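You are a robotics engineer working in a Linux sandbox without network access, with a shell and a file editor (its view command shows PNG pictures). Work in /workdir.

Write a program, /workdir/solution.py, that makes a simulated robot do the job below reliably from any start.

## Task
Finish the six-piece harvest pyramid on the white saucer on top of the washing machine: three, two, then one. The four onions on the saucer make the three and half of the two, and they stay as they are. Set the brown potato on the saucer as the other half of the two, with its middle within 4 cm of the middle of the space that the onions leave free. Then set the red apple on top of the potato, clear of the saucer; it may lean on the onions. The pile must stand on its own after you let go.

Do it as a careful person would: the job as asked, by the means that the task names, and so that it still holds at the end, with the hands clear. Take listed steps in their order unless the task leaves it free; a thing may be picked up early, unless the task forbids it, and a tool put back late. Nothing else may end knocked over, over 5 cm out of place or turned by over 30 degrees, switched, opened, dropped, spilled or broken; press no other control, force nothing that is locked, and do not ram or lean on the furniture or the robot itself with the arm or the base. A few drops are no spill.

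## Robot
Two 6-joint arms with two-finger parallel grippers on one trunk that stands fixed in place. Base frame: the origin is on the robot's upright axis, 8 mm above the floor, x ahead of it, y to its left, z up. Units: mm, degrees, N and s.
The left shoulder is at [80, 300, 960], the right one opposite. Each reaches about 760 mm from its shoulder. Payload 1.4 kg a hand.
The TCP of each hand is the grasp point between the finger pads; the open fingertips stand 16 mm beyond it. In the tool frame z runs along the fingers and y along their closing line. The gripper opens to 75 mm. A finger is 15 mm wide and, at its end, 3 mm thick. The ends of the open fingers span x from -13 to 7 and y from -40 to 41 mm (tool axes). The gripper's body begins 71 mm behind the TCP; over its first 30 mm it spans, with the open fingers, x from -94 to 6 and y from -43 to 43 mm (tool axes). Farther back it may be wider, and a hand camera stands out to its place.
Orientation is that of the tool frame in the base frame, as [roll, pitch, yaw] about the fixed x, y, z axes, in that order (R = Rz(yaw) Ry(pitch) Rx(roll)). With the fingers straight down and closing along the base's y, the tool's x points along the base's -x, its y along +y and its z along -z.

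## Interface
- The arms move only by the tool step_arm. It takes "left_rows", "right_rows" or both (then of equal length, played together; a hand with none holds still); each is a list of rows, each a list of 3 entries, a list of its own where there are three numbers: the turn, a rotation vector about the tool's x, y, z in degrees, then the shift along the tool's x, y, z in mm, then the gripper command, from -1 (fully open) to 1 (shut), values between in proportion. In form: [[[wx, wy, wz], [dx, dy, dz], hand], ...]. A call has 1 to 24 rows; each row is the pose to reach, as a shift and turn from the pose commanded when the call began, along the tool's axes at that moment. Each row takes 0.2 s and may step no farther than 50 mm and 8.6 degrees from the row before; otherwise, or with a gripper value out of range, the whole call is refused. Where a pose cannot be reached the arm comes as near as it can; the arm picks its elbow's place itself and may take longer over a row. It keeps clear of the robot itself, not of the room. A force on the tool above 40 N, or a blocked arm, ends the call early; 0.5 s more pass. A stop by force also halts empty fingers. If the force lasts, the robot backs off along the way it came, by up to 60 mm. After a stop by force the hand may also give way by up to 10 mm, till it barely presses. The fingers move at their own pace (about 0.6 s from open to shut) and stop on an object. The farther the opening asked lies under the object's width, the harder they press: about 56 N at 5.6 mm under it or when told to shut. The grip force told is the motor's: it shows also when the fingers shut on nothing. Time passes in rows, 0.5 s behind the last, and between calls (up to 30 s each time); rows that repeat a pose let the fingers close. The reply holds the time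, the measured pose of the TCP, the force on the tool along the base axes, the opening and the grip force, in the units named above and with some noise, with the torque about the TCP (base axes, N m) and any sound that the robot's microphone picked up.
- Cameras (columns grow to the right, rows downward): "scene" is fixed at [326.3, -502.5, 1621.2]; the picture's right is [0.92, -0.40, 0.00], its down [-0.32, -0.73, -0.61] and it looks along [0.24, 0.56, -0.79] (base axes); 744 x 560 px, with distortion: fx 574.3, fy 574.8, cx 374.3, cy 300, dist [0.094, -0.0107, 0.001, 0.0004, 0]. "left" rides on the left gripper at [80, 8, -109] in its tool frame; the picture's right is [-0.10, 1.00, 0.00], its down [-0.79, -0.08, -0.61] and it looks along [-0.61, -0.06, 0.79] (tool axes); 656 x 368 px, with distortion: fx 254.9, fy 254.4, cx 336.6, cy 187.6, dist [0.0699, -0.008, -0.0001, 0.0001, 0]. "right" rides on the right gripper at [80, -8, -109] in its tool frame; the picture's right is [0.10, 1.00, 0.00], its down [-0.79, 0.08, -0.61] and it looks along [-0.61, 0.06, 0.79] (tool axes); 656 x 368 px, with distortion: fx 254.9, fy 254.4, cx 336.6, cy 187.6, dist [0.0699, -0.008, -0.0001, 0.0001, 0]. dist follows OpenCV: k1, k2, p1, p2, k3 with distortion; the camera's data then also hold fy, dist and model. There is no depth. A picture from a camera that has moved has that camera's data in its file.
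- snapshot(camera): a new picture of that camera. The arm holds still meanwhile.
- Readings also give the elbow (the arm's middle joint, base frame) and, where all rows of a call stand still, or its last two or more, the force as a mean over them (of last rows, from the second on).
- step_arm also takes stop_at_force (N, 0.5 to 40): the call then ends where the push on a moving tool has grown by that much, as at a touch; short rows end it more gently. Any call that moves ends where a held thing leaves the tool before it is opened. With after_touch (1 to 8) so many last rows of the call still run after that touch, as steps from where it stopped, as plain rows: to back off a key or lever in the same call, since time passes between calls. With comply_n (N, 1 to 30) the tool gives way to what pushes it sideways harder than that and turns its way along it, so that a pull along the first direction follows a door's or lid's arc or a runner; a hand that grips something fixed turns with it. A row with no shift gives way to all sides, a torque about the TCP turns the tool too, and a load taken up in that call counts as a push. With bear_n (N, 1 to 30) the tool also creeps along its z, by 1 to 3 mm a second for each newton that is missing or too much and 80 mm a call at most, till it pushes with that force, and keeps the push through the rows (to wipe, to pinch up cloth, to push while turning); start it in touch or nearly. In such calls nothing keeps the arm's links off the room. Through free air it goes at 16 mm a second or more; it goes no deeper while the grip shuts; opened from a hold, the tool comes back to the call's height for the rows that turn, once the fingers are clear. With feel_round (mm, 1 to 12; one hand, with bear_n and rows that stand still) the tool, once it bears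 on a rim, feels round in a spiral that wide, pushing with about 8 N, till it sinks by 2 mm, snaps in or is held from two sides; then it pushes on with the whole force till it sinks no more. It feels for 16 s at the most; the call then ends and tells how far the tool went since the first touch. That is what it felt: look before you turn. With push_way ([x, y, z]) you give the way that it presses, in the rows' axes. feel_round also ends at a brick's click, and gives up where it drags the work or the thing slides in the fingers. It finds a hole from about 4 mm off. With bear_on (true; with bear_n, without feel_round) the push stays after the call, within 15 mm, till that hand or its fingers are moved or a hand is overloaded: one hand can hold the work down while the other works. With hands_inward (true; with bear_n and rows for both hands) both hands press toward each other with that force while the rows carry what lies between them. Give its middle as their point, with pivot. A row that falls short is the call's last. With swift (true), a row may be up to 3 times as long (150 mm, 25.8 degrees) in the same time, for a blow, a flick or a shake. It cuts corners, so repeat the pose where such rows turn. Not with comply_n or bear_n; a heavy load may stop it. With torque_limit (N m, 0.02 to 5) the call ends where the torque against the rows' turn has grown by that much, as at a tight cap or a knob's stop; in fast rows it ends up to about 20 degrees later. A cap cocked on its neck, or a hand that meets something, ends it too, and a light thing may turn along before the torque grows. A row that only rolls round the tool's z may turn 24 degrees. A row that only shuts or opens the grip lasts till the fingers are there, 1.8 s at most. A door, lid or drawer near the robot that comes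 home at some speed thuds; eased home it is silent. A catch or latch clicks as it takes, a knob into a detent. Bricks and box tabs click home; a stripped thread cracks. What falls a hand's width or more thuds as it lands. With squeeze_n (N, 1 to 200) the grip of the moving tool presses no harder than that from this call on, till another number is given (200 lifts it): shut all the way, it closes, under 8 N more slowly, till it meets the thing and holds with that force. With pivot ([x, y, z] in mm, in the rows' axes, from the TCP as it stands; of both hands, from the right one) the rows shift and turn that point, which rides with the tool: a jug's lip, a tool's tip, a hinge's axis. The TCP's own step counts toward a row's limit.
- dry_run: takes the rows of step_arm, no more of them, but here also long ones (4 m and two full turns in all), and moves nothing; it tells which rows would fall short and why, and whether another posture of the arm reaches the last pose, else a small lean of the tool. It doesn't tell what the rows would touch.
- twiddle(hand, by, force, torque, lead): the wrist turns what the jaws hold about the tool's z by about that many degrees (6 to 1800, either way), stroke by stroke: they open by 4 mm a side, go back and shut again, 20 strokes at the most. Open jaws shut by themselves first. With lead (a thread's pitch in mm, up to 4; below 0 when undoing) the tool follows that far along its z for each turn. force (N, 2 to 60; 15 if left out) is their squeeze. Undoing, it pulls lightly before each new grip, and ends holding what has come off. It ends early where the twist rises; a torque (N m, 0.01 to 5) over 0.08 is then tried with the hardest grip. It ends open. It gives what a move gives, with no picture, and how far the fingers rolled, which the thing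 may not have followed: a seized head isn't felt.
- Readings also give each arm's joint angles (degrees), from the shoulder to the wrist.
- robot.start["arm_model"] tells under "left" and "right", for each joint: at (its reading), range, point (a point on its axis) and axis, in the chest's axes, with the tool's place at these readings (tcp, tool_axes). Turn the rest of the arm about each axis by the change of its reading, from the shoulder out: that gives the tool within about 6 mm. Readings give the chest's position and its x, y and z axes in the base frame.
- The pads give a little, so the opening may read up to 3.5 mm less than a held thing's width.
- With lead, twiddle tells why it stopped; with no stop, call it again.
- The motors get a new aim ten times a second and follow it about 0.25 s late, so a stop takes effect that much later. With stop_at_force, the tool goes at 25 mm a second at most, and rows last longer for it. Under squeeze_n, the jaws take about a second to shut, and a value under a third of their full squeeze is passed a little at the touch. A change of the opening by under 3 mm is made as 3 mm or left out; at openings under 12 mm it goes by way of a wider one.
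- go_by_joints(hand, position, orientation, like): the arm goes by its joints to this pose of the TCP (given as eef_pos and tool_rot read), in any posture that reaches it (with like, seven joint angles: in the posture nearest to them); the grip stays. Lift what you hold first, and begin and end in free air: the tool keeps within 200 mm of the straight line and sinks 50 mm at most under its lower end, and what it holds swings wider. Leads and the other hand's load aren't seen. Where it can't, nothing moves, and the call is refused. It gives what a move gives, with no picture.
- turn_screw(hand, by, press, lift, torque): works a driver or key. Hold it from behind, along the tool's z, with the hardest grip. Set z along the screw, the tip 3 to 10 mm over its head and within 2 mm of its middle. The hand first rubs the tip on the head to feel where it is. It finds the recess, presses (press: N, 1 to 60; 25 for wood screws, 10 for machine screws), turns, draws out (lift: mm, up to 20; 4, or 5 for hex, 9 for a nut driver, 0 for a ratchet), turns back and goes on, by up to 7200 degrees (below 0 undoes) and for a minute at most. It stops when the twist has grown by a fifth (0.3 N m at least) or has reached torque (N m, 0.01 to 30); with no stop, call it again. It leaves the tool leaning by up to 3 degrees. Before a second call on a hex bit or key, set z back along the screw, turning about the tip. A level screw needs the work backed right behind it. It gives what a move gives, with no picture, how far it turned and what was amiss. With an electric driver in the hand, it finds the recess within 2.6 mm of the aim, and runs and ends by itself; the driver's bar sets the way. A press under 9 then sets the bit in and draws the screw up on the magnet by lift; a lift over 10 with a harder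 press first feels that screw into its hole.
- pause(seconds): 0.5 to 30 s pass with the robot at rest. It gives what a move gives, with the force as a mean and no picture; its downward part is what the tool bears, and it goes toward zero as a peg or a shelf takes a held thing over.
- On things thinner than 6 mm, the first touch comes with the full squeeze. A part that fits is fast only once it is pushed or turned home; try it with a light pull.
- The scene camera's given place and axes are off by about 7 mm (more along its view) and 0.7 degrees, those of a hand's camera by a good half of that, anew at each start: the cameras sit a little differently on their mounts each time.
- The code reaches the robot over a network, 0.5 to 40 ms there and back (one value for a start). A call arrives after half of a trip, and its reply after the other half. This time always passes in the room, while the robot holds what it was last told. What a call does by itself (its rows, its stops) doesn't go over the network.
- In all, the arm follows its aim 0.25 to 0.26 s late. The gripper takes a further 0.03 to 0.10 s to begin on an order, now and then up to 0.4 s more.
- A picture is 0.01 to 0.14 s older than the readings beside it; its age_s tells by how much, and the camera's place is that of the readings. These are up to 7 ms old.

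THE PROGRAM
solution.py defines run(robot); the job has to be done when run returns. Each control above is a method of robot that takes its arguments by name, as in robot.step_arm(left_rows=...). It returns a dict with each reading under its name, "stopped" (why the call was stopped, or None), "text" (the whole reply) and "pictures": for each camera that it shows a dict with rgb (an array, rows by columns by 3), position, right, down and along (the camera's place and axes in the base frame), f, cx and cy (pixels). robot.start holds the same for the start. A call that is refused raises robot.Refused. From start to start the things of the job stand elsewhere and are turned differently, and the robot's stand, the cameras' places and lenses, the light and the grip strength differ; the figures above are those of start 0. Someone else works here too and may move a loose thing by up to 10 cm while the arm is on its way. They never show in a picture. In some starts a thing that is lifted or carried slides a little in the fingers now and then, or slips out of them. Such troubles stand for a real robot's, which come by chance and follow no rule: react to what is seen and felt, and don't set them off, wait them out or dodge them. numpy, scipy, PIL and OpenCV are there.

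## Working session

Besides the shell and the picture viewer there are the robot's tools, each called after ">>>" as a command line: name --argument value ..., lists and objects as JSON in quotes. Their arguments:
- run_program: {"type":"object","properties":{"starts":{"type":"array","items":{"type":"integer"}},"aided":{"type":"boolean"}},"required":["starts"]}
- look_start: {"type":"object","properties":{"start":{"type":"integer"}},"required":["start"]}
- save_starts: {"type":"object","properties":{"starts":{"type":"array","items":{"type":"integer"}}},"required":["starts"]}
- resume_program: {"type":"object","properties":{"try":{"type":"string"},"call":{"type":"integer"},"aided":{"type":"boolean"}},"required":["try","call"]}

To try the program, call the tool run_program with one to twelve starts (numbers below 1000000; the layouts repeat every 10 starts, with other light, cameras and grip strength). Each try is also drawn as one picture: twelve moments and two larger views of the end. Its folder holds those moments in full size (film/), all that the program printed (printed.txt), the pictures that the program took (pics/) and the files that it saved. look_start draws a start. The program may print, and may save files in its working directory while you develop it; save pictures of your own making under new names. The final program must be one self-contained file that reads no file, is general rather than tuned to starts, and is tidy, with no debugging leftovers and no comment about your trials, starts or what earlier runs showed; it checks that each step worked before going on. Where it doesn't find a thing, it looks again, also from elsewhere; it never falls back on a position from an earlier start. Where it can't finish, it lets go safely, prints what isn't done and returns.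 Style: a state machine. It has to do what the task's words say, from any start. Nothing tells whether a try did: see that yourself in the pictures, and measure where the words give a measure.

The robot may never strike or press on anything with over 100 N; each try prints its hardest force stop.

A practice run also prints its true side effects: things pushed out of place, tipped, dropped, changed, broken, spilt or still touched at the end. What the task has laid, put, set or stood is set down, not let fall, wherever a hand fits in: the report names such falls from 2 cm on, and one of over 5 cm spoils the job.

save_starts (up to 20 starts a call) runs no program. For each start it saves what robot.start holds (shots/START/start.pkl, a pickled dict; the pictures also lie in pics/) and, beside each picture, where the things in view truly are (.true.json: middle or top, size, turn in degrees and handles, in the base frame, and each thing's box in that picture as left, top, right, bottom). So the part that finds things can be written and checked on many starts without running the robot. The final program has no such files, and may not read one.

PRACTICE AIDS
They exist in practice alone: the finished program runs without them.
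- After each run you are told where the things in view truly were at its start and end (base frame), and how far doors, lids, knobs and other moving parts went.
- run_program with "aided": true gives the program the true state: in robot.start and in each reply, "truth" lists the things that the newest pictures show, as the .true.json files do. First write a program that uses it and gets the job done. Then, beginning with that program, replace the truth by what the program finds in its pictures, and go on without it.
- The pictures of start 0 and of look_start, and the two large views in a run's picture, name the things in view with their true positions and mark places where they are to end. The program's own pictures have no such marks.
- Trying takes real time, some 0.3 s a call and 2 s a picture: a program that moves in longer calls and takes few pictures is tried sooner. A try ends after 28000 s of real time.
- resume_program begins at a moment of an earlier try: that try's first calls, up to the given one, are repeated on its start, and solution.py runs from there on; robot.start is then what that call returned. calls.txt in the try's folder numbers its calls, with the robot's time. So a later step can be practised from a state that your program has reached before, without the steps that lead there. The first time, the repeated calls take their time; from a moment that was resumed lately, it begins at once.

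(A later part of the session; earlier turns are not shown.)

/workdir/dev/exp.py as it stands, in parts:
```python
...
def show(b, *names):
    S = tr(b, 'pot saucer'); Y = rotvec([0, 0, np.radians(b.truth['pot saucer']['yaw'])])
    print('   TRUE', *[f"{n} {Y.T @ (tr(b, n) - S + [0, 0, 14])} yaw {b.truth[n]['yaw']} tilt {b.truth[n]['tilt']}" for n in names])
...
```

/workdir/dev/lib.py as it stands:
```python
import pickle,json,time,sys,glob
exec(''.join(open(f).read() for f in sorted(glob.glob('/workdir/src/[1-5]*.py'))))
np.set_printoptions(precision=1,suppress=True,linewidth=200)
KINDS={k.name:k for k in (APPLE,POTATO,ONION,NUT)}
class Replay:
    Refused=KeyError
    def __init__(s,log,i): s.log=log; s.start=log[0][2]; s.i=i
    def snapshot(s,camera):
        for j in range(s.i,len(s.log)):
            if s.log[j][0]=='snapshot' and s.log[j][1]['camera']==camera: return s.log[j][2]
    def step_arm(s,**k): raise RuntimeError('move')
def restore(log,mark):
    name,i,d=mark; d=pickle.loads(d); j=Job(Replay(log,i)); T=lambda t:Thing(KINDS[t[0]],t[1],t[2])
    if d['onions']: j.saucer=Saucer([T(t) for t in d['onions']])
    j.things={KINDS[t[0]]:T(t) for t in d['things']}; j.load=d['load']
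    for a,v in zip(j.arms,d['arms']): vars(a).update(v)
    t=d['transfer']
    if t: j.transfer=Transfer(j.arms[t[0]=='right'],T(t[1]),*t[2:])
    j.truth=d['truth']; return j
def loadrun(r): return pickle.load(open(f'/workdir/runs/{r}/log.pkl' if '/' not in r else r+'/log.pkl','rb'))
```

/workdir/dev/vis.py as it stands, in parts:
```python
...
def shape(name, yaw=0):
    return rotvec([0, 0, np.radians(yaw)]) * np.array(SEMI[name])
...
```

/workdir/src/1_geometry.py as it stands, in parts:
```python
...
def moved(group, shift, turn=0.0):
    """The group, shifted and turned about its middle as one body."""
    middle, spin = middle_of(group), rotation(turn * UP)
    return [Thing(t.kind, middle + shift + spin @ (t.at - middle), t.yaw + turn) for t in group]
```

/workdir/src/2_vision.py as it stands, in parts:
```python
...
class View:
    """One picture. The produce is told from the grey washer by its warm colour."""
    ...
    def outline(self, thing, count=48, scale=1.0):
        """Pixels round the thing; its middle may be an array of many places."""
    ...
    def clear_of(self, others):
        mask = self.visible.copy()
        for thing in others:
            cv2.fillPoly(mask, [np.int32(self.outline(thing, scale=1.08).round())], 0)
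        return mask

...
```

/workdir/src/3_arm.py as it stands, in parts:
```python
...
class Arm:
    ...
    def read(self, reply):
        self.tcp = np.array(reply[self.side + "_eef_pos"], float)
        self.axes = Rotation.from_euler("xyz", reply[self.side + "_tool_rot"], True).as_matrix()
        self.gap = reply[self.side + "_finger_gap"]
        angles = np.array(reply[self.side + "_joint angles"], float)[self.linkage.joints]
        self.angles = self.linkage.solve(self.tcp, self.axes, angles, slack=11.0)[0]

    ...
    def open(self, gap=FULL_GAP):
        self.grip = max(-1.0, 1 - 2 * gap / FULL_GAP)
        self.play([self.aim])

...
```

>>> run_program --starts '[30,31,32,34,35,36,37,38,39]' --aided true

```text
start 30: the program ran to its end; ended at 152 s after 164 calls; force stops 0; side effects: none; picture: runs/011_start30/film.png
truly, at the start (base frame, mm): potato middle [518.0, 221.0, 872.0], turned -22.0 degrees; pot saucer middle [688.0, 53.0, 863.0], turned 1.0 degrees; apple middle [758.0, -180.0, 880.0], turned 121.0 degrees; washing machine power button middle [367.0, -215.0, 802.0], slid to -0.0 (shut 0.0, open 3.0); detergent drawer middle [418.0, 231.0, 766.0], slid to 0.0 (shut 0.0, open 140.0); washing machine start button middle [367.0, -215.0, 756.0], slid to -0.0 (shut 0.0, open 3.0); washing machine programme dial middle [349.0, 39.0, 777.0], turned to -0.0 degrees (shut 0.0, open 240.0); onion middle [704.0, 114.0, 904.0], turned 1.0 degrees; onion middle [655.0, 18.0, 904.0], turned 1.0 degrees; onion middle [710.0, 54.0, 904.0], turned 1.0 degrees; walnut middle [814.0, 221.0, 864.0], turned 1.0 degrees; onion middle [707.0, -8.0, 904.0], turned 1.0 degrees
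truly, at the end (base frame, mm): potato middle [639.0, 92.0, 900.0], turned -40.0 degrees; pot saucer middle [688.0, 53.0, 863.0], turned 1.0 degrees; apple middle [642.0, 94.0, 954.0], turned 158.0 degrees; washing machine power button middle [367.0, -215.0, 802.0], slid to -0.0 (shut 0.0, open 3.0); detergent drawer middle [418.0, 231.0, 766.0], slid to 0.0 (shut 0.0, open 140.0); washing machine start button middle [367.0, -215.0, 756.0], slid to -0.0 (shut 0.0, open 3.0); washing machine programme dial middle [349.0, 39.0, 777.0], turned to -0.0 degrees (shut 0.0, open 240.0); onion middle [704.0, 114.0, 904.0], turned 1.0 degrees; onion middle [655.0, 18.0, 904.0], turned 1.0 degrees
truly, parts that move: washing machine power button slides from 0 (shut) to 3 (open) mm: -0 at the start, -0 to -0 on the way, -0 at the end; detergent drawer slides from 0 (shut) to 140 (open) mm: 0 at the start, 0 to 0 on the way, 0 at the end; washing machine start button slides from 0 (shut) to 3 (open) mm: -0 at the start, -0 to -0 on the way, -0 at the end; washing machine programme dial turns from 0 (shut) to 240 (open) degrees: -0 at the start, -0 to -0 on the way, -0 at the end; washer water tap turns from 0 (shut) to 90 (open) degrees: 90 at the start, 90 to 90 on the way, 90 at the end

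start 31: the program ran to its end; ended at 161 s after 164 calls; force stops 0; side effects: none; picture: runs/011_start31/film.png
truly, at the start (base frame, mm): potato middle [586.0, 294.0, 872.0], turned -26.0 degrees; pot saucer middle [729.0, 70.0, 863.0], turned 5.0 degrees; apple middle [667.0, -155.0, 880.0], turned -34.0 degrees; washing machine power button middle [468.0, -213.0, 802.0], slid to -0.0 (shut 0.0, open 3.0); detergent drawer middle [492.0, 236.0, 766.0], slid to 0.0 (shut 0.0, open 140.0); washing machine start button middle [468.0, -213.0, 756.0], slid to -0.0 (shut 0.0, open 3.0); washing machine programme dial middle [435.0, 41.0, 777.0], turned to -0.0 degrees (shut 0.0, open 240.0); onion middle [742.0, 133.0, 904.0], turned 5.0 degrees; onion middle [698.0, 34.0, 904.0], turned 5.0 degrees; onion middle [751.0, 72.0, 904.0], turned 5.0 degrees
truly, at the end (base frame, mm): potato middle [683.0, 110.0, 900.0], turned -33.0 degrees; pot saucer middle [729.0, 70.0, 863.0], turned 5.0 degrees; apple middle [686.0, 112.0, 954.0], turned 6.0 degrees; washing machine power button middle [468.0, -213.0, 802.0], slid to -0.0 (shut 0.0, open 3.0); detergent drawer middle [492.0, 236.0, 766.0], slid to 0.0 (shut 0.0, open 140.0); washing machine start button middle [468.0, -213.0, 756.0], slid to -0.0 (shut 0.0, open 3.0); washing machine programme dial middle [435.0, 41.0, 777.0], turned to -0.0 degrees (shut 0.0, open 240.0)
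truly, parts that move: washing machine power button slides from 0 (shut) to 3 (open) mm: -0 at the start, -0 to -0 on the way, -0 at the end; detergent drawer slides from 0 (shut) to 140 (open) mm: 0 at the start, 0 to 0 on the way, 0 at the end; washing machine start button slides from 0 (shut) to 3 (open) mm: -0 at the start, -0 to -0 on the way, -0 at the end; washing machine programme dial turns from 0 (shut) to 240 (open) degrees: -0 at the start, -0 to -0 on the way, -0 at the end

start 32: the program ran to its end; ended at 205 s after 166 calls; force stops 0; side effects: none; picture: runs/011_start32/film.png
truly, at the start (base frame, mm): potato middle [654.0, 238.0, 864.0], turned -75.0 degrees; pot saucer middle [615.0, -2.0, 855.0], turned 6.0 degrees; apple middle [694.0, -234.0, 872.0], turned 1.0 degrees; detergent drawer middle [306.0, 150.0, 758.0], slid to 0.0 (shut 0.0, open 140.0); washing machine programme dial middle [254.0, -47.0, 769.0], turned to -0.0 degrees (shut 0.0, open 240.0); onion middle [584.0, -40.0, 896.0], turned 6.0 degrees; onion middle [626.0, 60.0, 896.0], turned 6.0 degrees; onion middle [639.0, -61.0, 896.0], turned 6.0 degrees; walnut middle [726.0, 176.0, 856.0], turned 6.0 degrees; onion middle [636.0, 0.0, 896.0], turned 6.0 degrees
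truly, at the end (base frame, mm): potato middle [568.0, 36.0, 892.0], turned -43.0 degrees; pot saucer middle [615.0, -2.0, 855.0], turned 6.0 degrees; apple middle [572.0, 40.0, 946.0], turned 28.0 degrees; detergent drawer middle [306.0, 150.0, 758.0], slid to 0.0 (shut 0.0, open 140.0); onion middle [584.0, -40.0, 896.0], turned 6.0 degrees; onion middle [626.0, 60.0, 896.0], turned 6.0 degrees; onion middle [639.0, -61.0, 896.0], turned 6.0 degrees; onion middle [636.0, 0.0, 896.0], turned 6.0 degrees
truly, parts that move: detergent drawer slides from 0 (shut) to 140 (open) mm: 0 at the start, 0 to 0 on the way, 0 at the end; washing machine programme dial turns from 0 (shut) to 240 (open) degrees: -0 at the start, -0 to -0 on the way, -0 at the end; washer water tap turns from 0 (shut) to 90 (open) degrees: 90 at the start, 90 to 90 on the way, 90 at the end

start 34: the program ran to its end; ended at 195 s after 214 calls; force stops 0; side effects: none; picture: runs/011_start34/film.png
truly, at the start (base frame, mm): potato middle [631.0, 272.0, 875.0], turned 45.0 degrees; pot saucer middle [660.0, 74.0, 866.0], turned 6.0 degrees; apple middle [751.0, -129.0, 883.0], turned 103.0 degrees; detergent drawer middle [471.0, 240.0, 769.0], slid to 0.0 (shut 0.0, open 140.0); washing machine start button middle [457.0, -209.0, 759.0], slid to -0.0 (shut 0.0, open 3.0); washing machine programme dial middle [418.0, 44.0, 780.0], turned to -0.0 degrees (shut 0.0, open 240.0); onion middle [672.0, 137.0, 907.0], turned 6.0 degrees; onion middle [630.0, 37.0, 907.0], turned 6.0 degrees; onion middle [682.0, 77.0, 907.0], turned 6.0 degrees; walnut middle [772.0, 252.0, 867.0], turned 6.0 degrees; onion middle [685.0, 16.0, 907.0], turned 6.0 degrees
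truly, at the end (base frame, mm): potato middle [642.0, 290.0, 875.0], turned 40.0 degrees; pot saucer middle [660.0, 74.0, 866.0], turned 6.0 degrees; apple middle [751.0, -129.0, 883.0], turned 103.0 degrees; detergent drawer middle [471.0, 240.0, 769.0], slid to 0.0 (shut 0.0, open 140.0); washing machine programme dial middle [418.0, 44.0, 780.0], turned to -0.0 degrees (shut 0.0, open 240.0); onion middle [684.0, 139.0, 907.0], turned 4.0 degrees; onion middle [630.0, 37.0, 907.0], turned 6.0 degrees; onion middle [682.0, 77.0, 907.0], turned 6.0 degrees
truly, parts that move: detergent drawer slides from 0 (shut) to 140 (open) mm: 0 at the start, 0 to 0 on the way, 0 at the end; washing machine start button slides from 0 (shut) to 3 (open) mm: -0 at the start, -0 to -0 on the way, -0 at the end; washing machine programme dial turns from 0 (shut) to 240 (open) degrees: -0 at the start, -0 to -0 on the way, -0 at the end; washing machine power button slides from 0 (shut) to 3 (open) mm: -0 at the start, -0 to -0 on the way, -0 at the end

start 35: the program ran to its end; ended at 156 s after 133 calls; force stops 0; side effects: none; picture: runs/011_start35/film.png
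truly, at the start (base frame, mm): potato middle [651.0, 202.0, 880.0], turned 179.0 degrees; pot saucer middle [655.0, -25.0, 871.0], turned 2.0 degrees; apple middle [631.0, -276.0, 888.0], turned 29.0 degrees; washing machine power button middle [421.0, -291.0, 810.0], slid to -0.0 (shut 0.0, open 3.0); washing machine start button middle [421.0, -291.0, 764.0], slid to -0.0 (shut 0.0, open 3.0); detergent drawer middle [471.0, 155.0, 775.0], slid to 0.0 (shut 0.0, open 140.0); washing machine programme dial middle [402.0, -37.0, 785.0], turned to -0.0 degrees (shut 0.0, open 240.0); onion middle [622.0, -60.0, 912.0], turned 2.0 degrees; onion middle [674.0, -85.0, 912.0], turned 2.0 degrees; onion middle [671.0, 36.0, 912.0], turned 2.0 degrees; onion middle [677.0, -24.0, 912.0], turned 2.0 degrees; walnut middle [780.0, 143.0, 873.0], turned 2.0 degrees
truly, at the end (base frame, mm): potato middle [580.0, -10.0, 908.0], turned 170.0 degrees; pot saucer middle [655.0, -25.0, 871.0], turned 1.0 degrees; apple middle [473.0, 166.0, 888.0], turned 50.0 degrees; detergent drawer middle [471.0, 155.0, 775.0], slid to 0.0 (shut 0.0, open 140.0); washing machine programme dial middle [402.0, -37.0, 785.0], turned to -0.0 degrees (shut 0.0, open 240.0); onion middle [622.0, -60.0, 912.0], turned 3.0 degrees; onion middle [674.0, -85.0, 912.0], turned 1.0 degrees
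truly, parts that move: washing machine power button slides from 0 (shut) to 3 (open) mm: -0 at the start, -0 to -0 on the way, -0 at the end; washing machine start button slides from 0 (shut) to 3 (open) mm: -0 at the start, -0 to -0 on the way, -0 at the end; detergent drawer slides from 0 (shut) to 140 (open) mm: 0 at the start, 0 to 0 on the way, 0 at the end; washing machine programme dial turns from 0 (shut) to 240 (open) degrees: -0 at the start, -0 to -0 on the way, -0 at the end

start 36: the program ran to its end; ended at 88 s after 92 calls; force stops 0; side effects: none; picture: runs/011_start36/film.png
truly, at the start (base frame, mm): potato middle [585.0, 197.0, 877.0], turned 12.0 degrees; pot saucer middle [522.0, -33.0, 868.0], turned -5.0 degrees; apple middle [417.0, -284.0, 885.0], turned 127.0 degrees; washing machine power button middle [358.0, -279.0, 807.0], slid to -0.0 (shut 0.0, open 3.0); washing machine start button middle [358.0, -279.0, 761.0], slid to -0.0 (shut 0.0, open 3.0); detergent drawer middle [461.0, 158.0, 772.0], slid to 0.0 (shut 0.0, open 140.0); onion middle [484.0, -64.0, 909.0], turned -5.0 degrees; washing machine programme dial middle [370.0, -24.0, 782.0], turned to -0.0 degrees (shut 0.0, open 240.0); onion middle [534.0, -96.0, 909.0], turned -5.0 degrees; onion middle [545.0, 26.0, 909.0], turned -5.0 degrees; walnut middle [666.0, 119.0, 870.0], turned -5.0 degrees; onion middle [543.0, -35.0, 909.0], turned -5.0 degrees
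truly, at the end (base frame, mm): potato middle [479.0, 10.0, 905.0], turned -44.0 degrees; pot saucer middle [522.0, -33.0, 868.0], turned -5.0 degrees; apple middle [475.0, 12.0, 959.0], turned 160.0 degrees; onion middle [485.0, -64.0, 909.0], turned -5.0 degrees; onion middle [534.0, -96.0, 909.0], turned -5.0 degrees; detergent drawer middle [461.0, 158.0, 772.0], slid to 0.0 (shut 0.0, open 140.0); onion middle [544.0, -35.0, 909.0], turned -5.0 degrees; onion middle [545.0, 26.0, 909.0], turned -5.0 degrees; walnut middle [666.0, 119.0, 870.0], turned -5.0 degrees
truly, parts that move: washing machine power button slides from 0 (shut) to 3 (open) mm: -0 at the start, -0 to -0 on the way, -0 at the end; washing machine start button slides from 0 (shut) to 3 (open) mm: -0 at the start, -0 to -0 on the way, -0 at the end; detergent drawer slides from 0 (shut) to 140 (open) mm: 0 at the start, 0 to 0 on the way, 0 at the end; washing machine programme dial turns from 0 (shut) to 240 (open) degrees: -0 at the start, -0 to -0 on the way, -0 at the end

start 37: the program ran to its end; ended at 134 s after 159 calls; force stops 0; side effects: none; picture: runs/011_start37/film.png
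truly, at the start (base frame, mm): potato middle [641.0, 107.0, 876.0], turned -118.0 degrees; pot saucer middle [546.0, -164.0, 867.0], turned -6.0 degrees; apple middle [642.0, -326.0, 884.0], turned 163.0 degrees; washing machine power button middle [348.0, -305.0, 806.0], slid to -0.0 (shut 0.0, open 3.0); washing machine start button middle [348.0, -305.0, 760.0], slid to -0.0 (shut 0.0, open 3.0); onion middle [508.0, -195.0, 908.0], turned -6.0 degrees; onion middle [557.0, -227.0, 908.0], turned -6.0 degrees; detergent drawer middle [455.0, 131.0, 771.0], slid to 0.0 (shut 0.0, open 140.0); onion middle [568.0, -167.0, 908.0], turned -6.0 degrees; onion middle [570.0, -106.0, 908.0], turned -6.0 degrees; washing machine programme dial middle [363.0, -50.0, 781.0], turned to -0.0 degrees (shut 0.0, open 240.0); walnut middle [692.0, -13.0, 868.0], turned -6.0 degrees
truly, at the end (base frame, mm): potato middle [521.0, -134.0, 904.0], turned -174.0 degrees; pot saucer middle [546.0, -164.0, 867.0], turned -6.0 degrees; apple middle [525.0, -131.0, 958.0], turned -174.0 degrees; onion middle [509.0, -195.0, 908.0], turned -6.0 degrees; onion middle [558.0, -227.0, 908.0], turned -6.0 degrees; onion middle [570.0, -169.0, 908.0], turned -6.0 degrees; onion middle [575.0, -104.0, 908.0], turned 2.0 degrees; detergent drawer middle [455.0, 131.0, 771.0], slid to 0.0 (shut 0.0, open 140.0); washing machine programme dial middle [363.0, -50.0, 781.0], turned to -0.0 degrees (shut 0.0, open 240.0)
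truly, parts that move: washing machine power button slides from 0 (shut) to 3 (open) mm: -0 at the start, -0 to -0 on the way, -0 at the end; washing machine start button slides from 0 (shut) to 3 (open) mm: -0 at the start, -0 to -0 on the way, -0 at the end; detergent drawer slides from 0 (shut) to 140 (open) mm: 0 at the start, 0 to 0 on the way, 0 at the end; washing machine programme dial turns from 0 (shut) to 240 (open) degrees: -0 at the start, -0 to -0 on the way, -0 at the end

start 38: the program ran to its end; ended at 203 s after 235 calls; force stops 0; side effects: none; picture: runs/011_start38/film.png
truly, at the start (base frame, mm): potato middle [756.0, 345.0, 864.0], turned -10.0 degrees; pot saucer middle [736.0, 99.0, 855.0], turned 6.0 degrees; apple middle [729.0, -133.0, 872.0], turned 106.0 degrees; detergent drawer middle [436.0, 251.0, 758.0], slid to 0.0 (shut 0.0, open 140.0); washing machine power button middle [424.0, -198.0, 794.0], slid to -0.0 (shut 0.0, open 3.0); washing machine start button middle [424.0, -198.0, 748.0], slid to -0.0 (shut 0.0, open 3.0); washing machine programme dial middle [384.0, 55.0, 769.0], turned to -0.0 degrees (shut 0.0, open 240.0); onion middle [748.0, 162.0, 896.0], turned 6.0 degrees; onion middle [706.0, 62.0, 896.0], turned 6.0 degrees; onion middle [758.0, 102.0, 896.0], turned 6.0 degrees; onion middle [761.0, 41.0, 896.0], turned 6.0 degrees
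truly, at the end (base frame, mm): potato middle [751.0, 340.0, 864.0], turned -10.0 degrees; pot saucer middle [737.0, 99.0, 855.0], turned 6.0 degrees; apple middle [729.0, -133.0, 872.0], turned 106.0 degrees; detergent drawer middle [436.0, 251.0, 758.0], slid to 0.0 (shut 0.0, open 140.0); washing machine start button middle [424.0, -198.0, 748.0], slid to -0.0 (shut 0.0, open 3.0); washing machine programme dial middle [384.0, 55.0, 769.0], turned to -0.0 degrees (shut 0.0, open 240.0)
truly, parts that move: detergent drawer slides from 0 (shut) to 140 (open) mm: 0 at the start, 0 to 0 on the way, 0 at the end; washing machine power button slides from 0 (shut) to 3 (open) mm: -0 at the start, -0 to -0 on the way, -0 at the end; washing machine start button slides from 0 (shut) to 3 (open) mm: -0 at the start, -0 to -0 on the way, -0 at the end; washing machine programme dial turns from 0 (shut) to 240 (open) degrees: -0 at the start, -0 to -0 on the way, -0 at the end; washer water tap turns from 0 (shut) to 90 (open) degrees: 90 at the start, 90 to 90 on the way, 90 at the end; washing machine drum turns from 0 (shut) to 360 (open) degrees: 0 at the start, 0 to 0 on the way, 0 at the end

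start 39: the program ran to its end; ended at 123 s after 83 calls; force stops 0; side effects: none; picture: runs/011_start39/film.png
truly, at the start (base frame, mm): potato middle [453.0, 215.0, 875.0], turned -114.0 degrees; pot saucer middle [550.0, 43.0, 866.0], turned 1.0 degrees; apple middle [495.0, -128.0, 883.0], turned 157.0 degrees; washing machine power button middle [376.0, -307.0, 805.0], slid to -0.0 (shut 0.0, open 3.0); washing machine start button middle [376.0, -307.0, 759.0], slid to -0.0 (shut 0.0, open 3.0); detergent drawer middle [428.0, 139.0, 769.0], slid to 0.0 (shut 0.0, open 140.0); onion middle [567.0, 104.0, 907.0], turned 1.0 degrees; washing machine programme dial middle [359.0, -52.0, 780.0], turned to -0.0 degrees (shut 0.0, open 240.0); walnut middle [676.0, 211.0, 867.0], turned 1.0 degrees; onion middle [572.0, 44.0, 907.0], turned 1.0 degrees; onion middle [517.0, 8.0, 907.0], turned 1.0 degrees; onion middle [570.0, -17.0, 907.0], turned 1.0 degrees
truly, at the end (base frame, mm): potato middle [449.0, 218.0, 875.0], turned -110.0 degrees; pot saucer middle [550.0, 43.0, 866.0], turned 1.0 degrees; apple middle [495.0, -128.0, 883.0], turned 157.0 degrees; onion middle [567.0, 104.0, 907.0], turned 1.0 degrees; detergent drawer middle [428.0, 139.0, 769.0], slid to 0.0 (shut 0.0, open 140.0); onion middle [517.0, 8.0, 907.0], turned 1.0 degrees; onion middle [572.0, 44.0, 907.0], turned 1.0 degrees; onion middle [570.0, -17.0, 907.0], turned 1.0 degrees; walnut middle [676.0, 211.0, 867.0], turned 1.0 degrees
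truly, parts that move: washing machine power button slides from 0 (shut) to 3 (open) mm: -0 at the start, -0 to -0 on the way, -0 at the end; washing machine start button slides from 0 (shut) to 3 (open) mm: -0 at the start, -0 to -0 on the way, -0 at the end; detergent drawer slides from 0 (shut) to 140 (open) mm: 0 at the start, 0 to 0 on the way, 0 at the end; washing machine programme dial turns from 0 (shut) to 240 (open) degrees: -0 at the start, -0 to -0 on the way, -0 at the end
```

```bash
cd /workdir; for s in 30 31 32 34 35 36 37 38 39; do echo == $s; grep -E "Setback|Not done|stands|Error" runs/011_start$s/out.txt | cut -c1-150 | uniq -c; done; for s in 34 38 39; do echo; cut -c1-170 runs/011_start$s/out.txt | head -11; done
```

```text
== 30
      2 Setback: the potato came down beside its place
      1 The pyramid stands, and the hands are clear.
== 31
      2 Setback: the potato came down beside its place
      1 The pyramid stands, and the hands are clear.
== 32
      5 Setback: the potato is not well in the hand
      1 Not done: the apple is not on the potato. Last trouble: the potato is not well in the hand.
== 34
      1 Setback: the potato came down beside its place
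      1 Setback: the pile is not where it was
      6 Setback: the potato came down beside its place
      1 Not done: the potato is not in its place and the apple is not on it. Last trouble: the potato came down beside its place.
== 35
      5 Setback: the potato is no longer there
      1 Not done: the potato is not in its place and the apple is not on it. Last trouble: the potato is no longer there.
== 36
      1 The pyramid stands, and the hands are clear.
== 37
      3 Setback: the potato came down beside its place
      1 The pyramid stands, and the hands are clear.
== 38
      2 Setback: the potato is not well in the hand
      8 Setback: the potato came down beside its place
      1 Not done: the potato is not in its place and the apple is not on it. Last trouble: the potato came down beside its place.
== 39
      1 Setback: the potato is not well in the hand
      3 Setback: the potato is no longer there
      1 Setback: the potato is not well in the hand
      2 Setback: the potato is no longer there
      1 Not done: the potato is not in its place and the apple is not on it. Last trouble: the potato is no longer there.

[9 t8] survey 3 saucer [665.2  82.7 884.2] apple [  90.3 -198.2   29.9] y-0 potato [-29.2 190.8  23.2] y47  TRUE p [-29. 198.  23.] y45 t0 a [  91. -203.   31.] y103 t0 [
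[9 t8] plan left potato tilt 46 az 37 -> -18 [614.3 116.7 907.2] True
[14 t18] approach drift [2.4 0.6 0.5] load [0. 0. 0.] gap 75.1 q3 71  TRUE p [-29. 198.  23.] y45 t0 a [  91. -203.   31.] y103 t0
[18 t23] grasp drift [2.4 0.6 0.5] load [ 3.1 -1.   2. ] gap 50.9 q3 66  TRUE p [-28. 198.  23.] y45 t0 a [  91. -203.   31.] y103 t0
[20 t28] carry drift [2.4 0.6 0.5] load [ 3.1 -1.   2. ] gap 50.9 q3 87  TRUE p [-100.   67.   97.] y-10 t0 a [  91. -203.   31.] y103 t0
[24 t29]   sight True [-97.6  55.8 100.3] ERR [ 1.4 -8.2 -0.7] drift [ 5.7  7.3 -3.7] load [ 1.4 -2.7  3. ]
[28 t32]   sight True [-50.1  36.7  78.6] ERR [ 1.9 -6.3  9.6] drift [ 8.4 11.4  7.9] load [ 1.7 -3.7  3.4]
[37 t40]   touch True [ 1.2 -0.1 10.5]
[40 t40]   sight False [-50.9  36.1  61.4] ERR [ 1.1 -3.9 10.4] drift [ 8.4 11.4  7.9] load [ 3.1 -2.   2. ]
Setback: the potato came down beside its place
[41 t42] lower drift [ 8.4 11.4  7.9] load [ 3.1 -2.   2. ] gap 50.9 q3 72  TRUE p [-52.  40.  77.] y-10 t1 a [  91. -203.   31.] y103 t0

[9 t8] survey 3 saucer [727.6  97.4 881.6] apple [  -6.8 -225.3   30.9] y0 potato [ 17.  237.6  22.4] y163  TRUE p [ 20. 246.  23.] y-10 t0 a [  -7. -232.   31.] y106 t0 
[9 t8] plan left potato tilt 55 az -5 -> -15 [676.5 131.2 904.6] True
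[15 t19] approach drift [-4.6 -6.5 11.3] load [0. 0. 0.] gap 75.1 q3 60  TRUE p [ 20. 246.  23.] y-10 t0 a [  -7. -232.   31.] y106 t0
Setback: the potato is not well in the hand
[19 t24] grasp drift [-4.6 -6.5 11.3] load [ 4.2 -0.5  5.9] gap 52.4 q3 38  TRUE p [ 20. 246.  23.] y-10 t0 a [  -7. -232.   31.] y106 t0
[22 t28] release drift [-4.6 -6.5 11.3] load [ 4.2 -0.5  5.9] gap 75.1 q3 64  TRUE p [ 20. 246.  23.] y-10 t0 a [  -7. -232.   31.] y106 t0
[26 t32] survey 3 saucer [727.4  97.3 882. ] apple [  -7.  -225.4   31.1] y0 potato [ 16.9 237.5  22.3] y159  TRUE p [ 20. 246.  23.] y-10 t0 a [  -7. -232.   31.] y106 t
[26 t32] plan left potato tilt 55 az -5 -> -15 [676.2 131.  905. ] True
[31 t41] approach drift [-7.9 -5.8 11.8] load [ 4.2 -0.5  5.9] gap 75.1 q3 59  TRUE p [ 20. 246.  23.] y-10 t0 a [  -7. -232.   31.] y106 t0
Setback: the potato is not well in the hand
[35 t46] grasp drift [-7.9 -5.8 11.8] load [-2.8 -0.3  2.1] gap 52.4 q3 33  TRUE p [ 19. 244.  23.] y-10 t0 a [  -7. -232.   31.] y106 t0

[9 t8] survey 3 saucer [544.1  44.9 878.8] apple [ -54.4 -166.8   29.9] y-0 potato [-93.5 173.3  24.6] y69  TRUE p [-97. 172.  23.] y-114 t0 a [ -55. -171.   31.] y157 t0
[9 t8] plan left potato tilt 40 az 52 -> -27 [495.1  81.6 901.8] True
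[14 t17] approach drift [-5.6 -4.4  2.6] load [0. 0. 0.] gap 74.9 q3 99  TRUE p [-97. 172.  23.] y-114 t0 a [ -55. -171.   31.] y157 t0
Setback: the potato is not well in the hand
[18 t22] grasp drift [-5.6 -4.4  2.6] load [ 0.1 -0.1  3.2] gap 49.9 q3 103  TRUE p [-99. 174.  23.] y-111 t0 a [ -55. -171.   31.] y157 t0
[21 t26] release drift [-5.6 -4.4  2.6] load [ 0.1 -0.1  3.2] gap 74.9 q3 97  TRUE p [-99. 174.  23.] y-111 t0 a [ -55. -171.   31.] y157 t0
[25 t30] survey 3 saucer [544.2  44.9 878.9] apple [ -54.6 -166.9   29.9] y0 potato [-96.5 174.7  24.5] y71 nut [121.  167.4  15.4] y0  TRUE p [-99. 174.  23.] y-111 t0 a
[25 t30] plan right potato tilt 55 az 69 -> -7 [495.2  81.5 901.9] True
Setback: the potato is no longer there
[30 t40] approach drift [-0.5  4.4 -2.6] load [ 0.1 -0.1  3.2] gap 74.9 q3 76  TRUE p [-99. 174.  23.] y-111 t0 a [ -55. -171.   31.] y157 t0
[34 t45] survey 3 saucer [544.2  44.9 879. ] apple [ -54.5 -166.6   29.9] y0 potato [-96.3 174.4  24.6] y71 nut [121.  167.4  15.3] y0  TRUE p [-99. 174.  23.] y-111 t0 a
```

```bash
cd /workdir && cat >> dev/lib.py <<'E'
FITS=[]
_i=View.__init__
def _init(s,p,*a,**k): _i(s,p,*a,**k); s.rgb=np.asarray(p['rgb'])
View.__init__=_init
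_f=View.fit; _e=View.edges
def _edges(s,*a,**k): r=_e(s,*a,**k); s.last.append(r[1]); return r
def _fit(s,group,others,*a,**k):
    s.last=[]; r=_f(s,group,others,*a,**k)
    FITS.append(dict(v=s,first=[s.outline(t) for t in group],final=[s.outline(t) for t in moved(group,r.shift,r.turn)] if r else [],edges=s.last[-len(group):],r=r,group=group,clear=s.clear_of(others),eye=s.eye.copy())); return r
View.fit=_fit; View.edges=_edges
def tile(f,tag='',size=320,layer=None):
    v=f['v']; P=np.vstack(f['first']+f['final']); c=(P.max(0)+P.min(0))/2; h=(P.max(0)-P.min(0)).max()*.6+12; k=size/2/h
    if v.rgb.shape[0]<400: k=-k
    M=np.array([[k,0,size/2-k*c[0]],[0,k,size/2-k*c[1]]]); src=cv2.convertScaleAbs(v.rgb[...,::-1],alpha=1.5)
    if layer: src=cv2.cvtColor(np.uint8(np.clip(layer(v),0,1)*255),cv2.COLOR_GRAY2BGR)
    src[...,0]=np.where(f['clear']<.5,np.minimum(255,src[...,0]+45.),src[...,0])
    im=cv2.warpAffine(src,M,(size,size)); T=lambda p:np.int32((p*k+M[:,2]).round())
    for l in f['first']: cv2.polylines(im,[T(l)],True,(255,255,0),1)
    for l in f['final']: cv2.polylines(im,[T(l)],True,(0,255,0),1)
    for e in f['edges']:
        for p in T(e): cv2.circle(im,tuple(map(int,p)),1,(0,0,255),-1)
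    cv2.putText(im,tag+(f" {f['r'].share:.2f} {f['r'].shift}" if f['r'] else ' None'),(2,12),0,.42,(0,255,255)); return im
def sheet(ims,n=6):
    while len(ims)%n: ims.append(ims[0]*0)
    cv2.imwrite('/workdir/pics/a.png',np.vstack([np.hstack(ims[i:i+n]) for i in range(0,len(ims),n)]))
class Follow:
    """replays the logged calls in order"""
    Refused=KeyError
    def __init__(s,log,i,job): s.log=log; s.start=log[0][2]; s.i=i; s.job=job
    def snapshot(s,camera):
        while not(s.log[s.i][0]=='snapshot' and s.log[s.i][1]['camera']==camera):
            if s.log[s.i][0]=='step_arm':
                for a in s.job.arms:
                    if a.side+'_rows' in s.log[s.i][1]: a.read(s.log[s.i][2])
            s.i+=1
        s.i+=1; return s.log[s.i-1][2]
    def step_arm(s,**k):
        if s.i<len(s.log) and s.log[s.i][0]=='step_arm': s.i+=1
        return [e for e in s.log[:s.i] if e[0]!='snapshot'][-1][2]
def replay(log,mark):
    j=restore(log,mark); j.robot=Follow(log,mark[1],j)
    for a in j.arms: a.robot=j.robot
    FITS.clear(); return j,getattr(j,mark[0])()
E
cat > dev/show.py <<'E'
# usage: show.py run:state:k[:fit indices] ...
exec(open('/workdir/dev/lib.py').read())
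ims=[]; cache={}
for a in sys.argv[1:]:
    r,n,k,*w=a.split(':'); r=sorted(glob.glob(f'/workdir/runs/*_start{r}'))[-1]
    if r not in cache: cache={r:loadrun(r)}
    log,marks=cache[r]; j,res=replay(log,[m for m in marks if m[0].startswith(n)][int(k)])
    ims+=[tile(f,a[:7]+k+'.'+str(i)) for i,f in enumerate(FITS) if not w or str(i) in w[0].split(',')]
sheet(ims)
E
python3 dev/show.py 34:sight:0:0,1 34:sight:1:0,1,2,3 34:sight:2:0,1 38:grasp:0 39:grasp:0 39:appr:1 32:grasp:0 38:sight:1:0,1,2,3 37:sight:1:0,1
```

```text
Setback: the potato is not well in the hand
Setback: the potato is not well in the hand
Setback: the potato is no longer there
Setback: the potato is not well in the hand
```

View /workdir/pics/a.png

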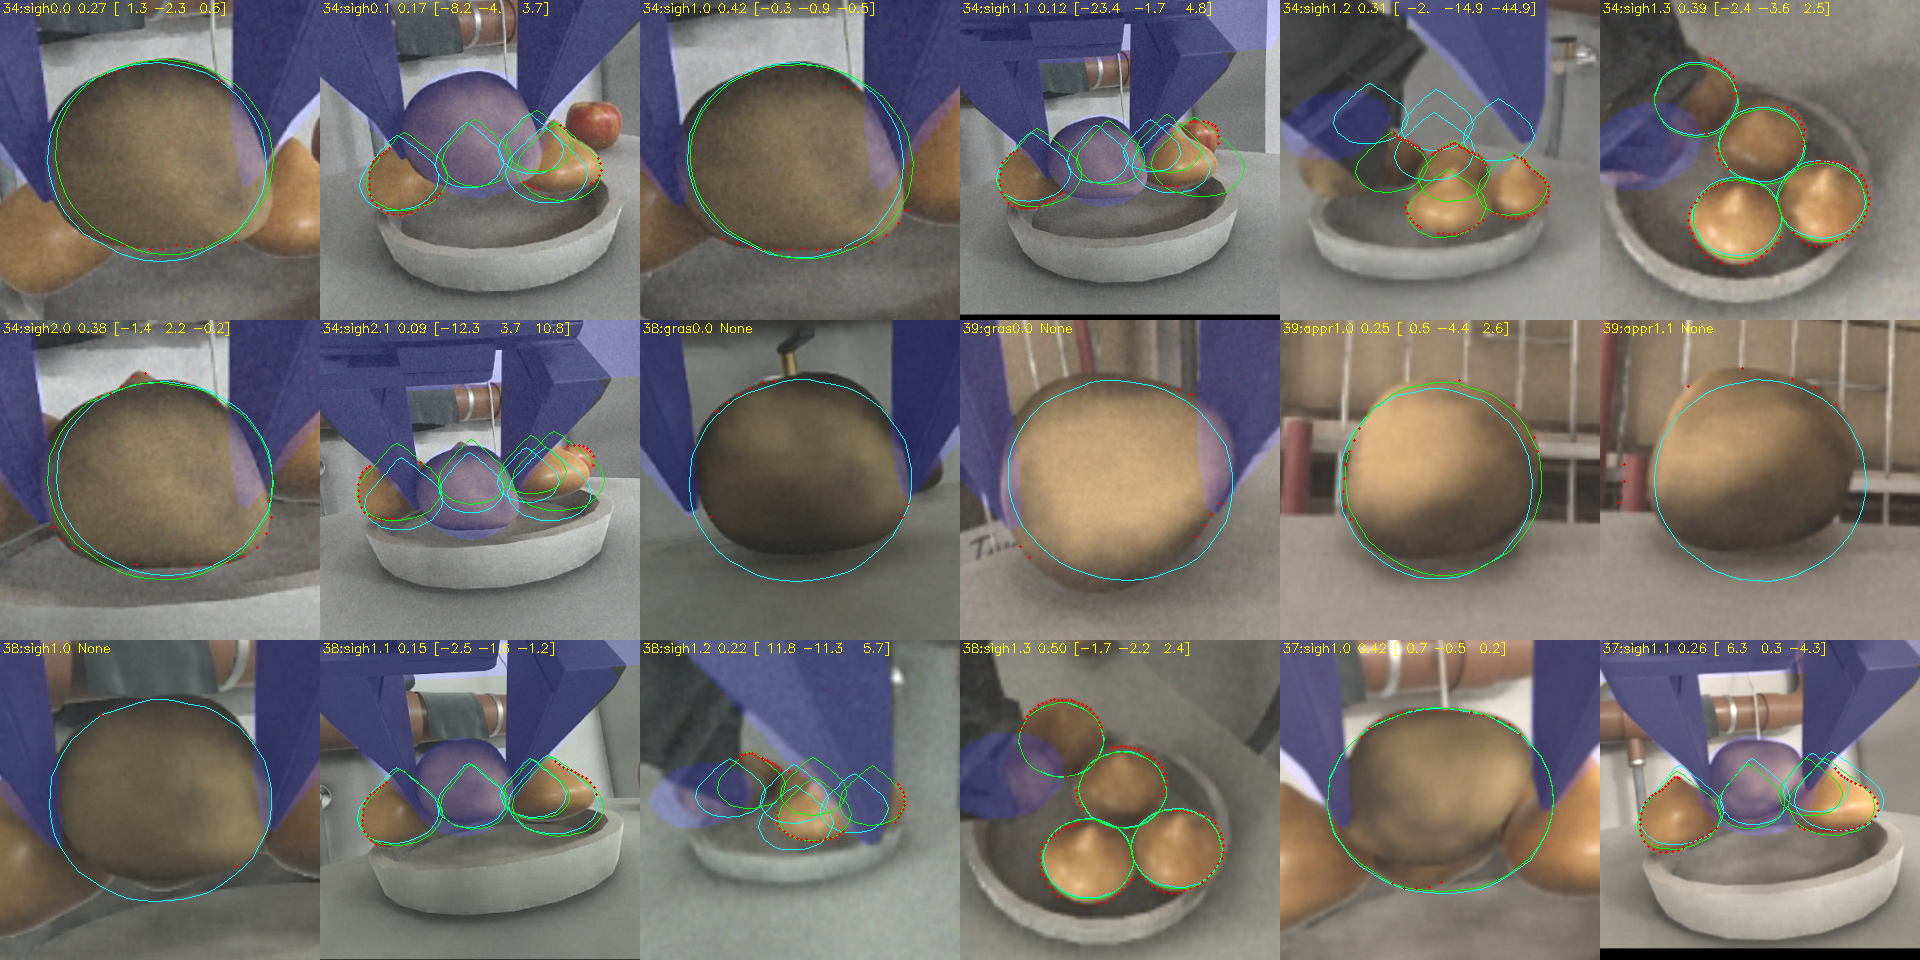

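```bash
cd /workdir && cut -c1-200 runs/011_start35/out.txt | sed -n '8,24p'; echo;  cut -c1-170 runs/011_start37/out.txt | sed -n '1,12p'; for s in 30 31 32 36 37; do grep -A12 "apple.*True" runs/011_start$s/out.txt | grep -E "sight|touch|lower|release" | cut -c1-180 | sed 's/drift.*TRUE/ /; s/drift.*load/load/'; done
```

```text
[43 t44]   touch True [ 3.7 -2.   0.4]
[46 t44]   sight True [-46.9  37.5  54. ] ERR [3.1 0.5 3. ] drift [-22.7  14.6 -11.7] load [0.1 1.1 3.6]
[46 t44] lower drift [-22.7  14.6 -11.7] load [0.1 1.1 3.6] gap 51.4 q3 60  TRUE p [-50.  37.  51.] y160 t0 a [ -24. -251.   31.] y29 t0
[49 t50] release drift [-22.7  14.6 -11.7] load [0.1 1.1 3.6] gap 75.0 q3 81  TRUE p [-50.  36.  51.] y160 t0 a [ -24. -251.   31.] y29 t0
[53 t54] survey 3 saucer [636.4 -16.4 876.8] apple [ -24.1 -248.1   30.4] y0 potato [-46.7  37.   51.4] y162 nut [128.5 167.7  14.7] y-0  TRUE p [-50.  36.  51.] y160 t0 a [ -24. -251.   31.] y29 t0 [
[53 t54] plan right apple tilt 55 az 4 -> 31 [589.7  20.6 954.2] True
[58 t63] approach drift [-13.3  13.1 -22.1] load [0.1 1.1 3.6] gap 75.0 q3 104  TRUE p [-50.  36.  51.] y160 t0 a [ -24. -251.   31.] y29 t0
[62 t67] grasp drift [-13.3  13.1 -22.1] load [ 5.7 -0.8  2.5] gap 62.1 q3 95  TRUE p [-50.  36.  51.] y160 t0 a [ -24. -253.   31.] y28 t0
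[64 t72] carry drift [-13.3  13.1 -22.1] load [ 5.7 -0.8  2.5] gap 62.1 q3 69  TRUE p [-50.  36.  51.] y160 t0 a [-73.   8. 138.] y55 t0
[68 t73]   sight True [-27.6 -33.3  80.3] ERR [-3.6 -7.3 -3.7] drift [ -9.2   0.  -26.1] load [ 6.8 -1.2  0.6]
[72 t76]   sight True [-4.7 -5.6 71.6] ERR [ -9.7 -11.6   0.6] drift [-12.5  -3.8 -22.5] load [ 7.6 -1.8 -2.3]
[80 t83]   touch True [0.9 1.  2.6]
[83 t83]   sight True [-3.5  0.3 55.9] ERR [-14.5 -11.7   1.9] drift [-15.9  -4.6 -24.8] load [ 6.5 -1.2 -3.9]
[83 t83] lower drift [-15.9  -4.6 -24.8] load [ 6.5 -1.2 -3.9] gap 62.1 q3 54  TRUE p [-50.  36.  51.] y160 t0 a [-39.  48. 105.] y55 t1
[86 t88] release drift [-15.9  -4.6 -24.8] load [ 6.5 -1.2 -3.9] gap 74.1 q3 70  TRUE p [-75.  15.  51.] y170 t0 a [-182.  191.   31.] y50 t51
[90 t92] survey 3 saucer [638.  -16.  876.9] apple [-177.6  191.4   30.9] y-0 potato [-72.6  16.8  52. ] y168 nut [127.5 167.3  15. ] y0  TRUE p [-75.  15.  51.] y170 t0 a [-182.  191.   31.] y50 t51 
[90 t92] plan left potato tilt 51 az -31 -> -28 [589.2  21.1 899.9] True

[9 t8] survey 3 saucer [ 542.4 -176.7  882.3] apple [  91.8 -158.    28.8] y-0 potato [ 91.1 266.8  21.6] y47 nut [143.3 143.   14.4] y-0  TRUE p [ 95. 271.  23.] y-118 t
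[9 t8] plan left potato tilt 55 az 20 -> -29 [ 498.4 -134.2  905.3] True
[14 t18] approach drift [10.7 -7.4 -7.3] load [0. 0. 0.] gap 74.9 q3 74  TRUE p [ 95. 271.  23.] y-118 t0 a [  96. -162.   31.] y163 t0
[18 t22] grasp drift [10.7 -7.4 -7.3] load [5.7 3.3 4.8] gap 54.2 q3 68  TRUE p [ 98. 272.  23.] y-125 t1 a [  96. -162.   31.] y163 t0
[20 t27] carry drift [10.7 -7.4 -7.3] load [5.7 3.3 4.8] gap 54.2 q3 88  TRUE p [-85.  64.  93.] y-173 t3 a [  96. -162.   31.] y163 t0
[24 t28]   sight True [-91.7  72.1  88.3] ERR [-7.7 10.1 -8.7] drift [  9.8  -6.4 -22.6] load [5.8 4.5 4.3]
[28 t31]   sight True [-50.   41.8  71.6] ERR [-13.   10.8  -4.4] drift [  3.5  -6.8 -18.4] load [5.1 4.4 4.9]
[40 t41]   touch True [ 2.6 -2.9 -4.6]
[43 t41]   sight True [-31.6  37.4  38. ] ERR [ -3.6   7.4 -13. ] drift [ 12.9  -9.3 -26.3] load [5.4 5.  5.1]
Setback: the potato came down beside its place
[44 t43] lower drift [ 12.9  -9.3 -26.3] load [5.4 5.  5.1] gap 54.2 q3 69  TRUE p [-28.  30.  71.] y-174 t3 a [  96. -162.   31.] y163 t0
[48 t45]   sight True [-94.9  66.5 104.4] ERR [-7.9  6.5 -8.6] drift [ 13.8  -6.8 -21.5] load [7.6 0.8 4.8]
[140 t134]   sight True [-36.3   5.4  80.4] ERR [ 2.7  0.4 -3.6] load [5.6 1.5 6.4]
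[144 t136]   sight True [ 0.  -1.2 66.6] ERR [ 3.  -1.2 -4.4] load [5.6 1.6 6.1]
[154 t144]   touch True [ 0.5 -0.1 -3.4]
[157 t144]   sight True [ 0.2  0.8 50.4] ERR [ 1.2 -1.2 -3.6] load [5.  0.8 6.5]
[157 t144] lower   p [-49.  40.  51.] y-41 t0 a [-50.  42. 105.] y158 t1
[160 t149] release   p [-49.  39.  51.] y-40 t0 a [-46.  41. 105.] y158 t0
[140 t140]   sight True [-37.5   6.2  78.1] ERR [ 1.5  0.2 -1.9] load [ 2.2 -1.1  5.9]
[144 t142]   sight True [-2.  -3.5 65.5] ERR [-0.  -1.5 -2.5] load [ 2.4 -0.9  6.3]
[154 t151]   touch True [ 2.1 -1.1 -3.3]
[157 t151]   sight True [ 2.9  1.  50.8] ERR [-0.1 -1.  -3.2] load [ 3.  -1.8  6.5]
[157 t151] lower   p [-46.  40.  51.] y-33 t0 a [-43.  42. 105.] y6 t1
[160 t157] release   p [-46.  40.  51.] y-33 t0 a [-43.  42. 105.] y6 t0
[144 t185]   sight True [-27.  -32.9  75.8] ERR [ 1.  -1.9 -4.2] load [ 5.7 -0.5  4.3]
[148 t187]   sight True [-0.5 -2.  70.1] ERR [-1.5 -1.  -4.9] load [ 5.6 -1.7  3.8]
[159 t196]   touch True [ 2.9  1.7 -5.3]
[162 t196]   sight True [-2.5 -0.3 54.4] ERR [-6.5 -4.3  0.4] load [ 5.3 -1.1 -3.2]
[162 t196] lower   p [-47.  38.  51.] y-43 t0 a [-43.  42. 105.] y28 t1
[165 t201] release   p [-47.  38.  51.] y-43 t0 a [-43.  42. 105.] y28 t0
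[66 t66]   sight True [-30.9 -28.6  79.2] ERR [ 6.1  1.4 -0.8] load [2.8 0.3 4.8]
[70 t68]   sight True [-0.1 -1.8 64.3] ERR [ 4.9  1.2 -3.7] load [2.1 0.1 4.6]
[82 t79]   touch True [ 0.5  0.7 -2.9]
[85 t79]   sight True [-0.8  1.4 51.7] ERR [ 4.2  0.4 -2.3] load [2.5 0.4 4.7]
[85 t79] lower   p [-43.  43.  51.] y-44 t0 a [-48.  44. 105.] y160 t2
[88 t84] release   p [-43.  43.  51.] y-44 t0 a [-47.  45. 105.] y160 t0
[134 t114]   sight True [-22.6 -12.9  80.3] ERR [-1.6  1.1 -1.7] load [3.5 1.  6.6]
[138 t116]   sight True [-2.  -1.5 67.6] ERR [-2.  -0.5 -2.4] load [3.3 0.9 6.6]
[149 t126]   touch True [ 2.4  0.9 -2.9]
[152 t126]   sight True [ 2.1  2.6 51.3] ERR [-1.9 -0.4 -2.7] load [2.8 0.8 7.4]
[152 t126] lower   p [-25.  30.  51.] y-174 t0 a [-21.  33. 105.] y-174 t1
[155 t131] release   p [-25.  30.  51.] y-174 t0 a [-21.  33. 105.] y-174 t0
```

```bash
cd /workdir && python3 dev/show.py 35:sight:-3:0,1,2 35:sight:-2 35:sight:-1:0,1,2 32:sight:-1:0,1,2 36:sight:-2:0,1,2 30:sight:-2:0,1,2,3,5,8,9 37:sight:0:1
```

```text
(no output)
```

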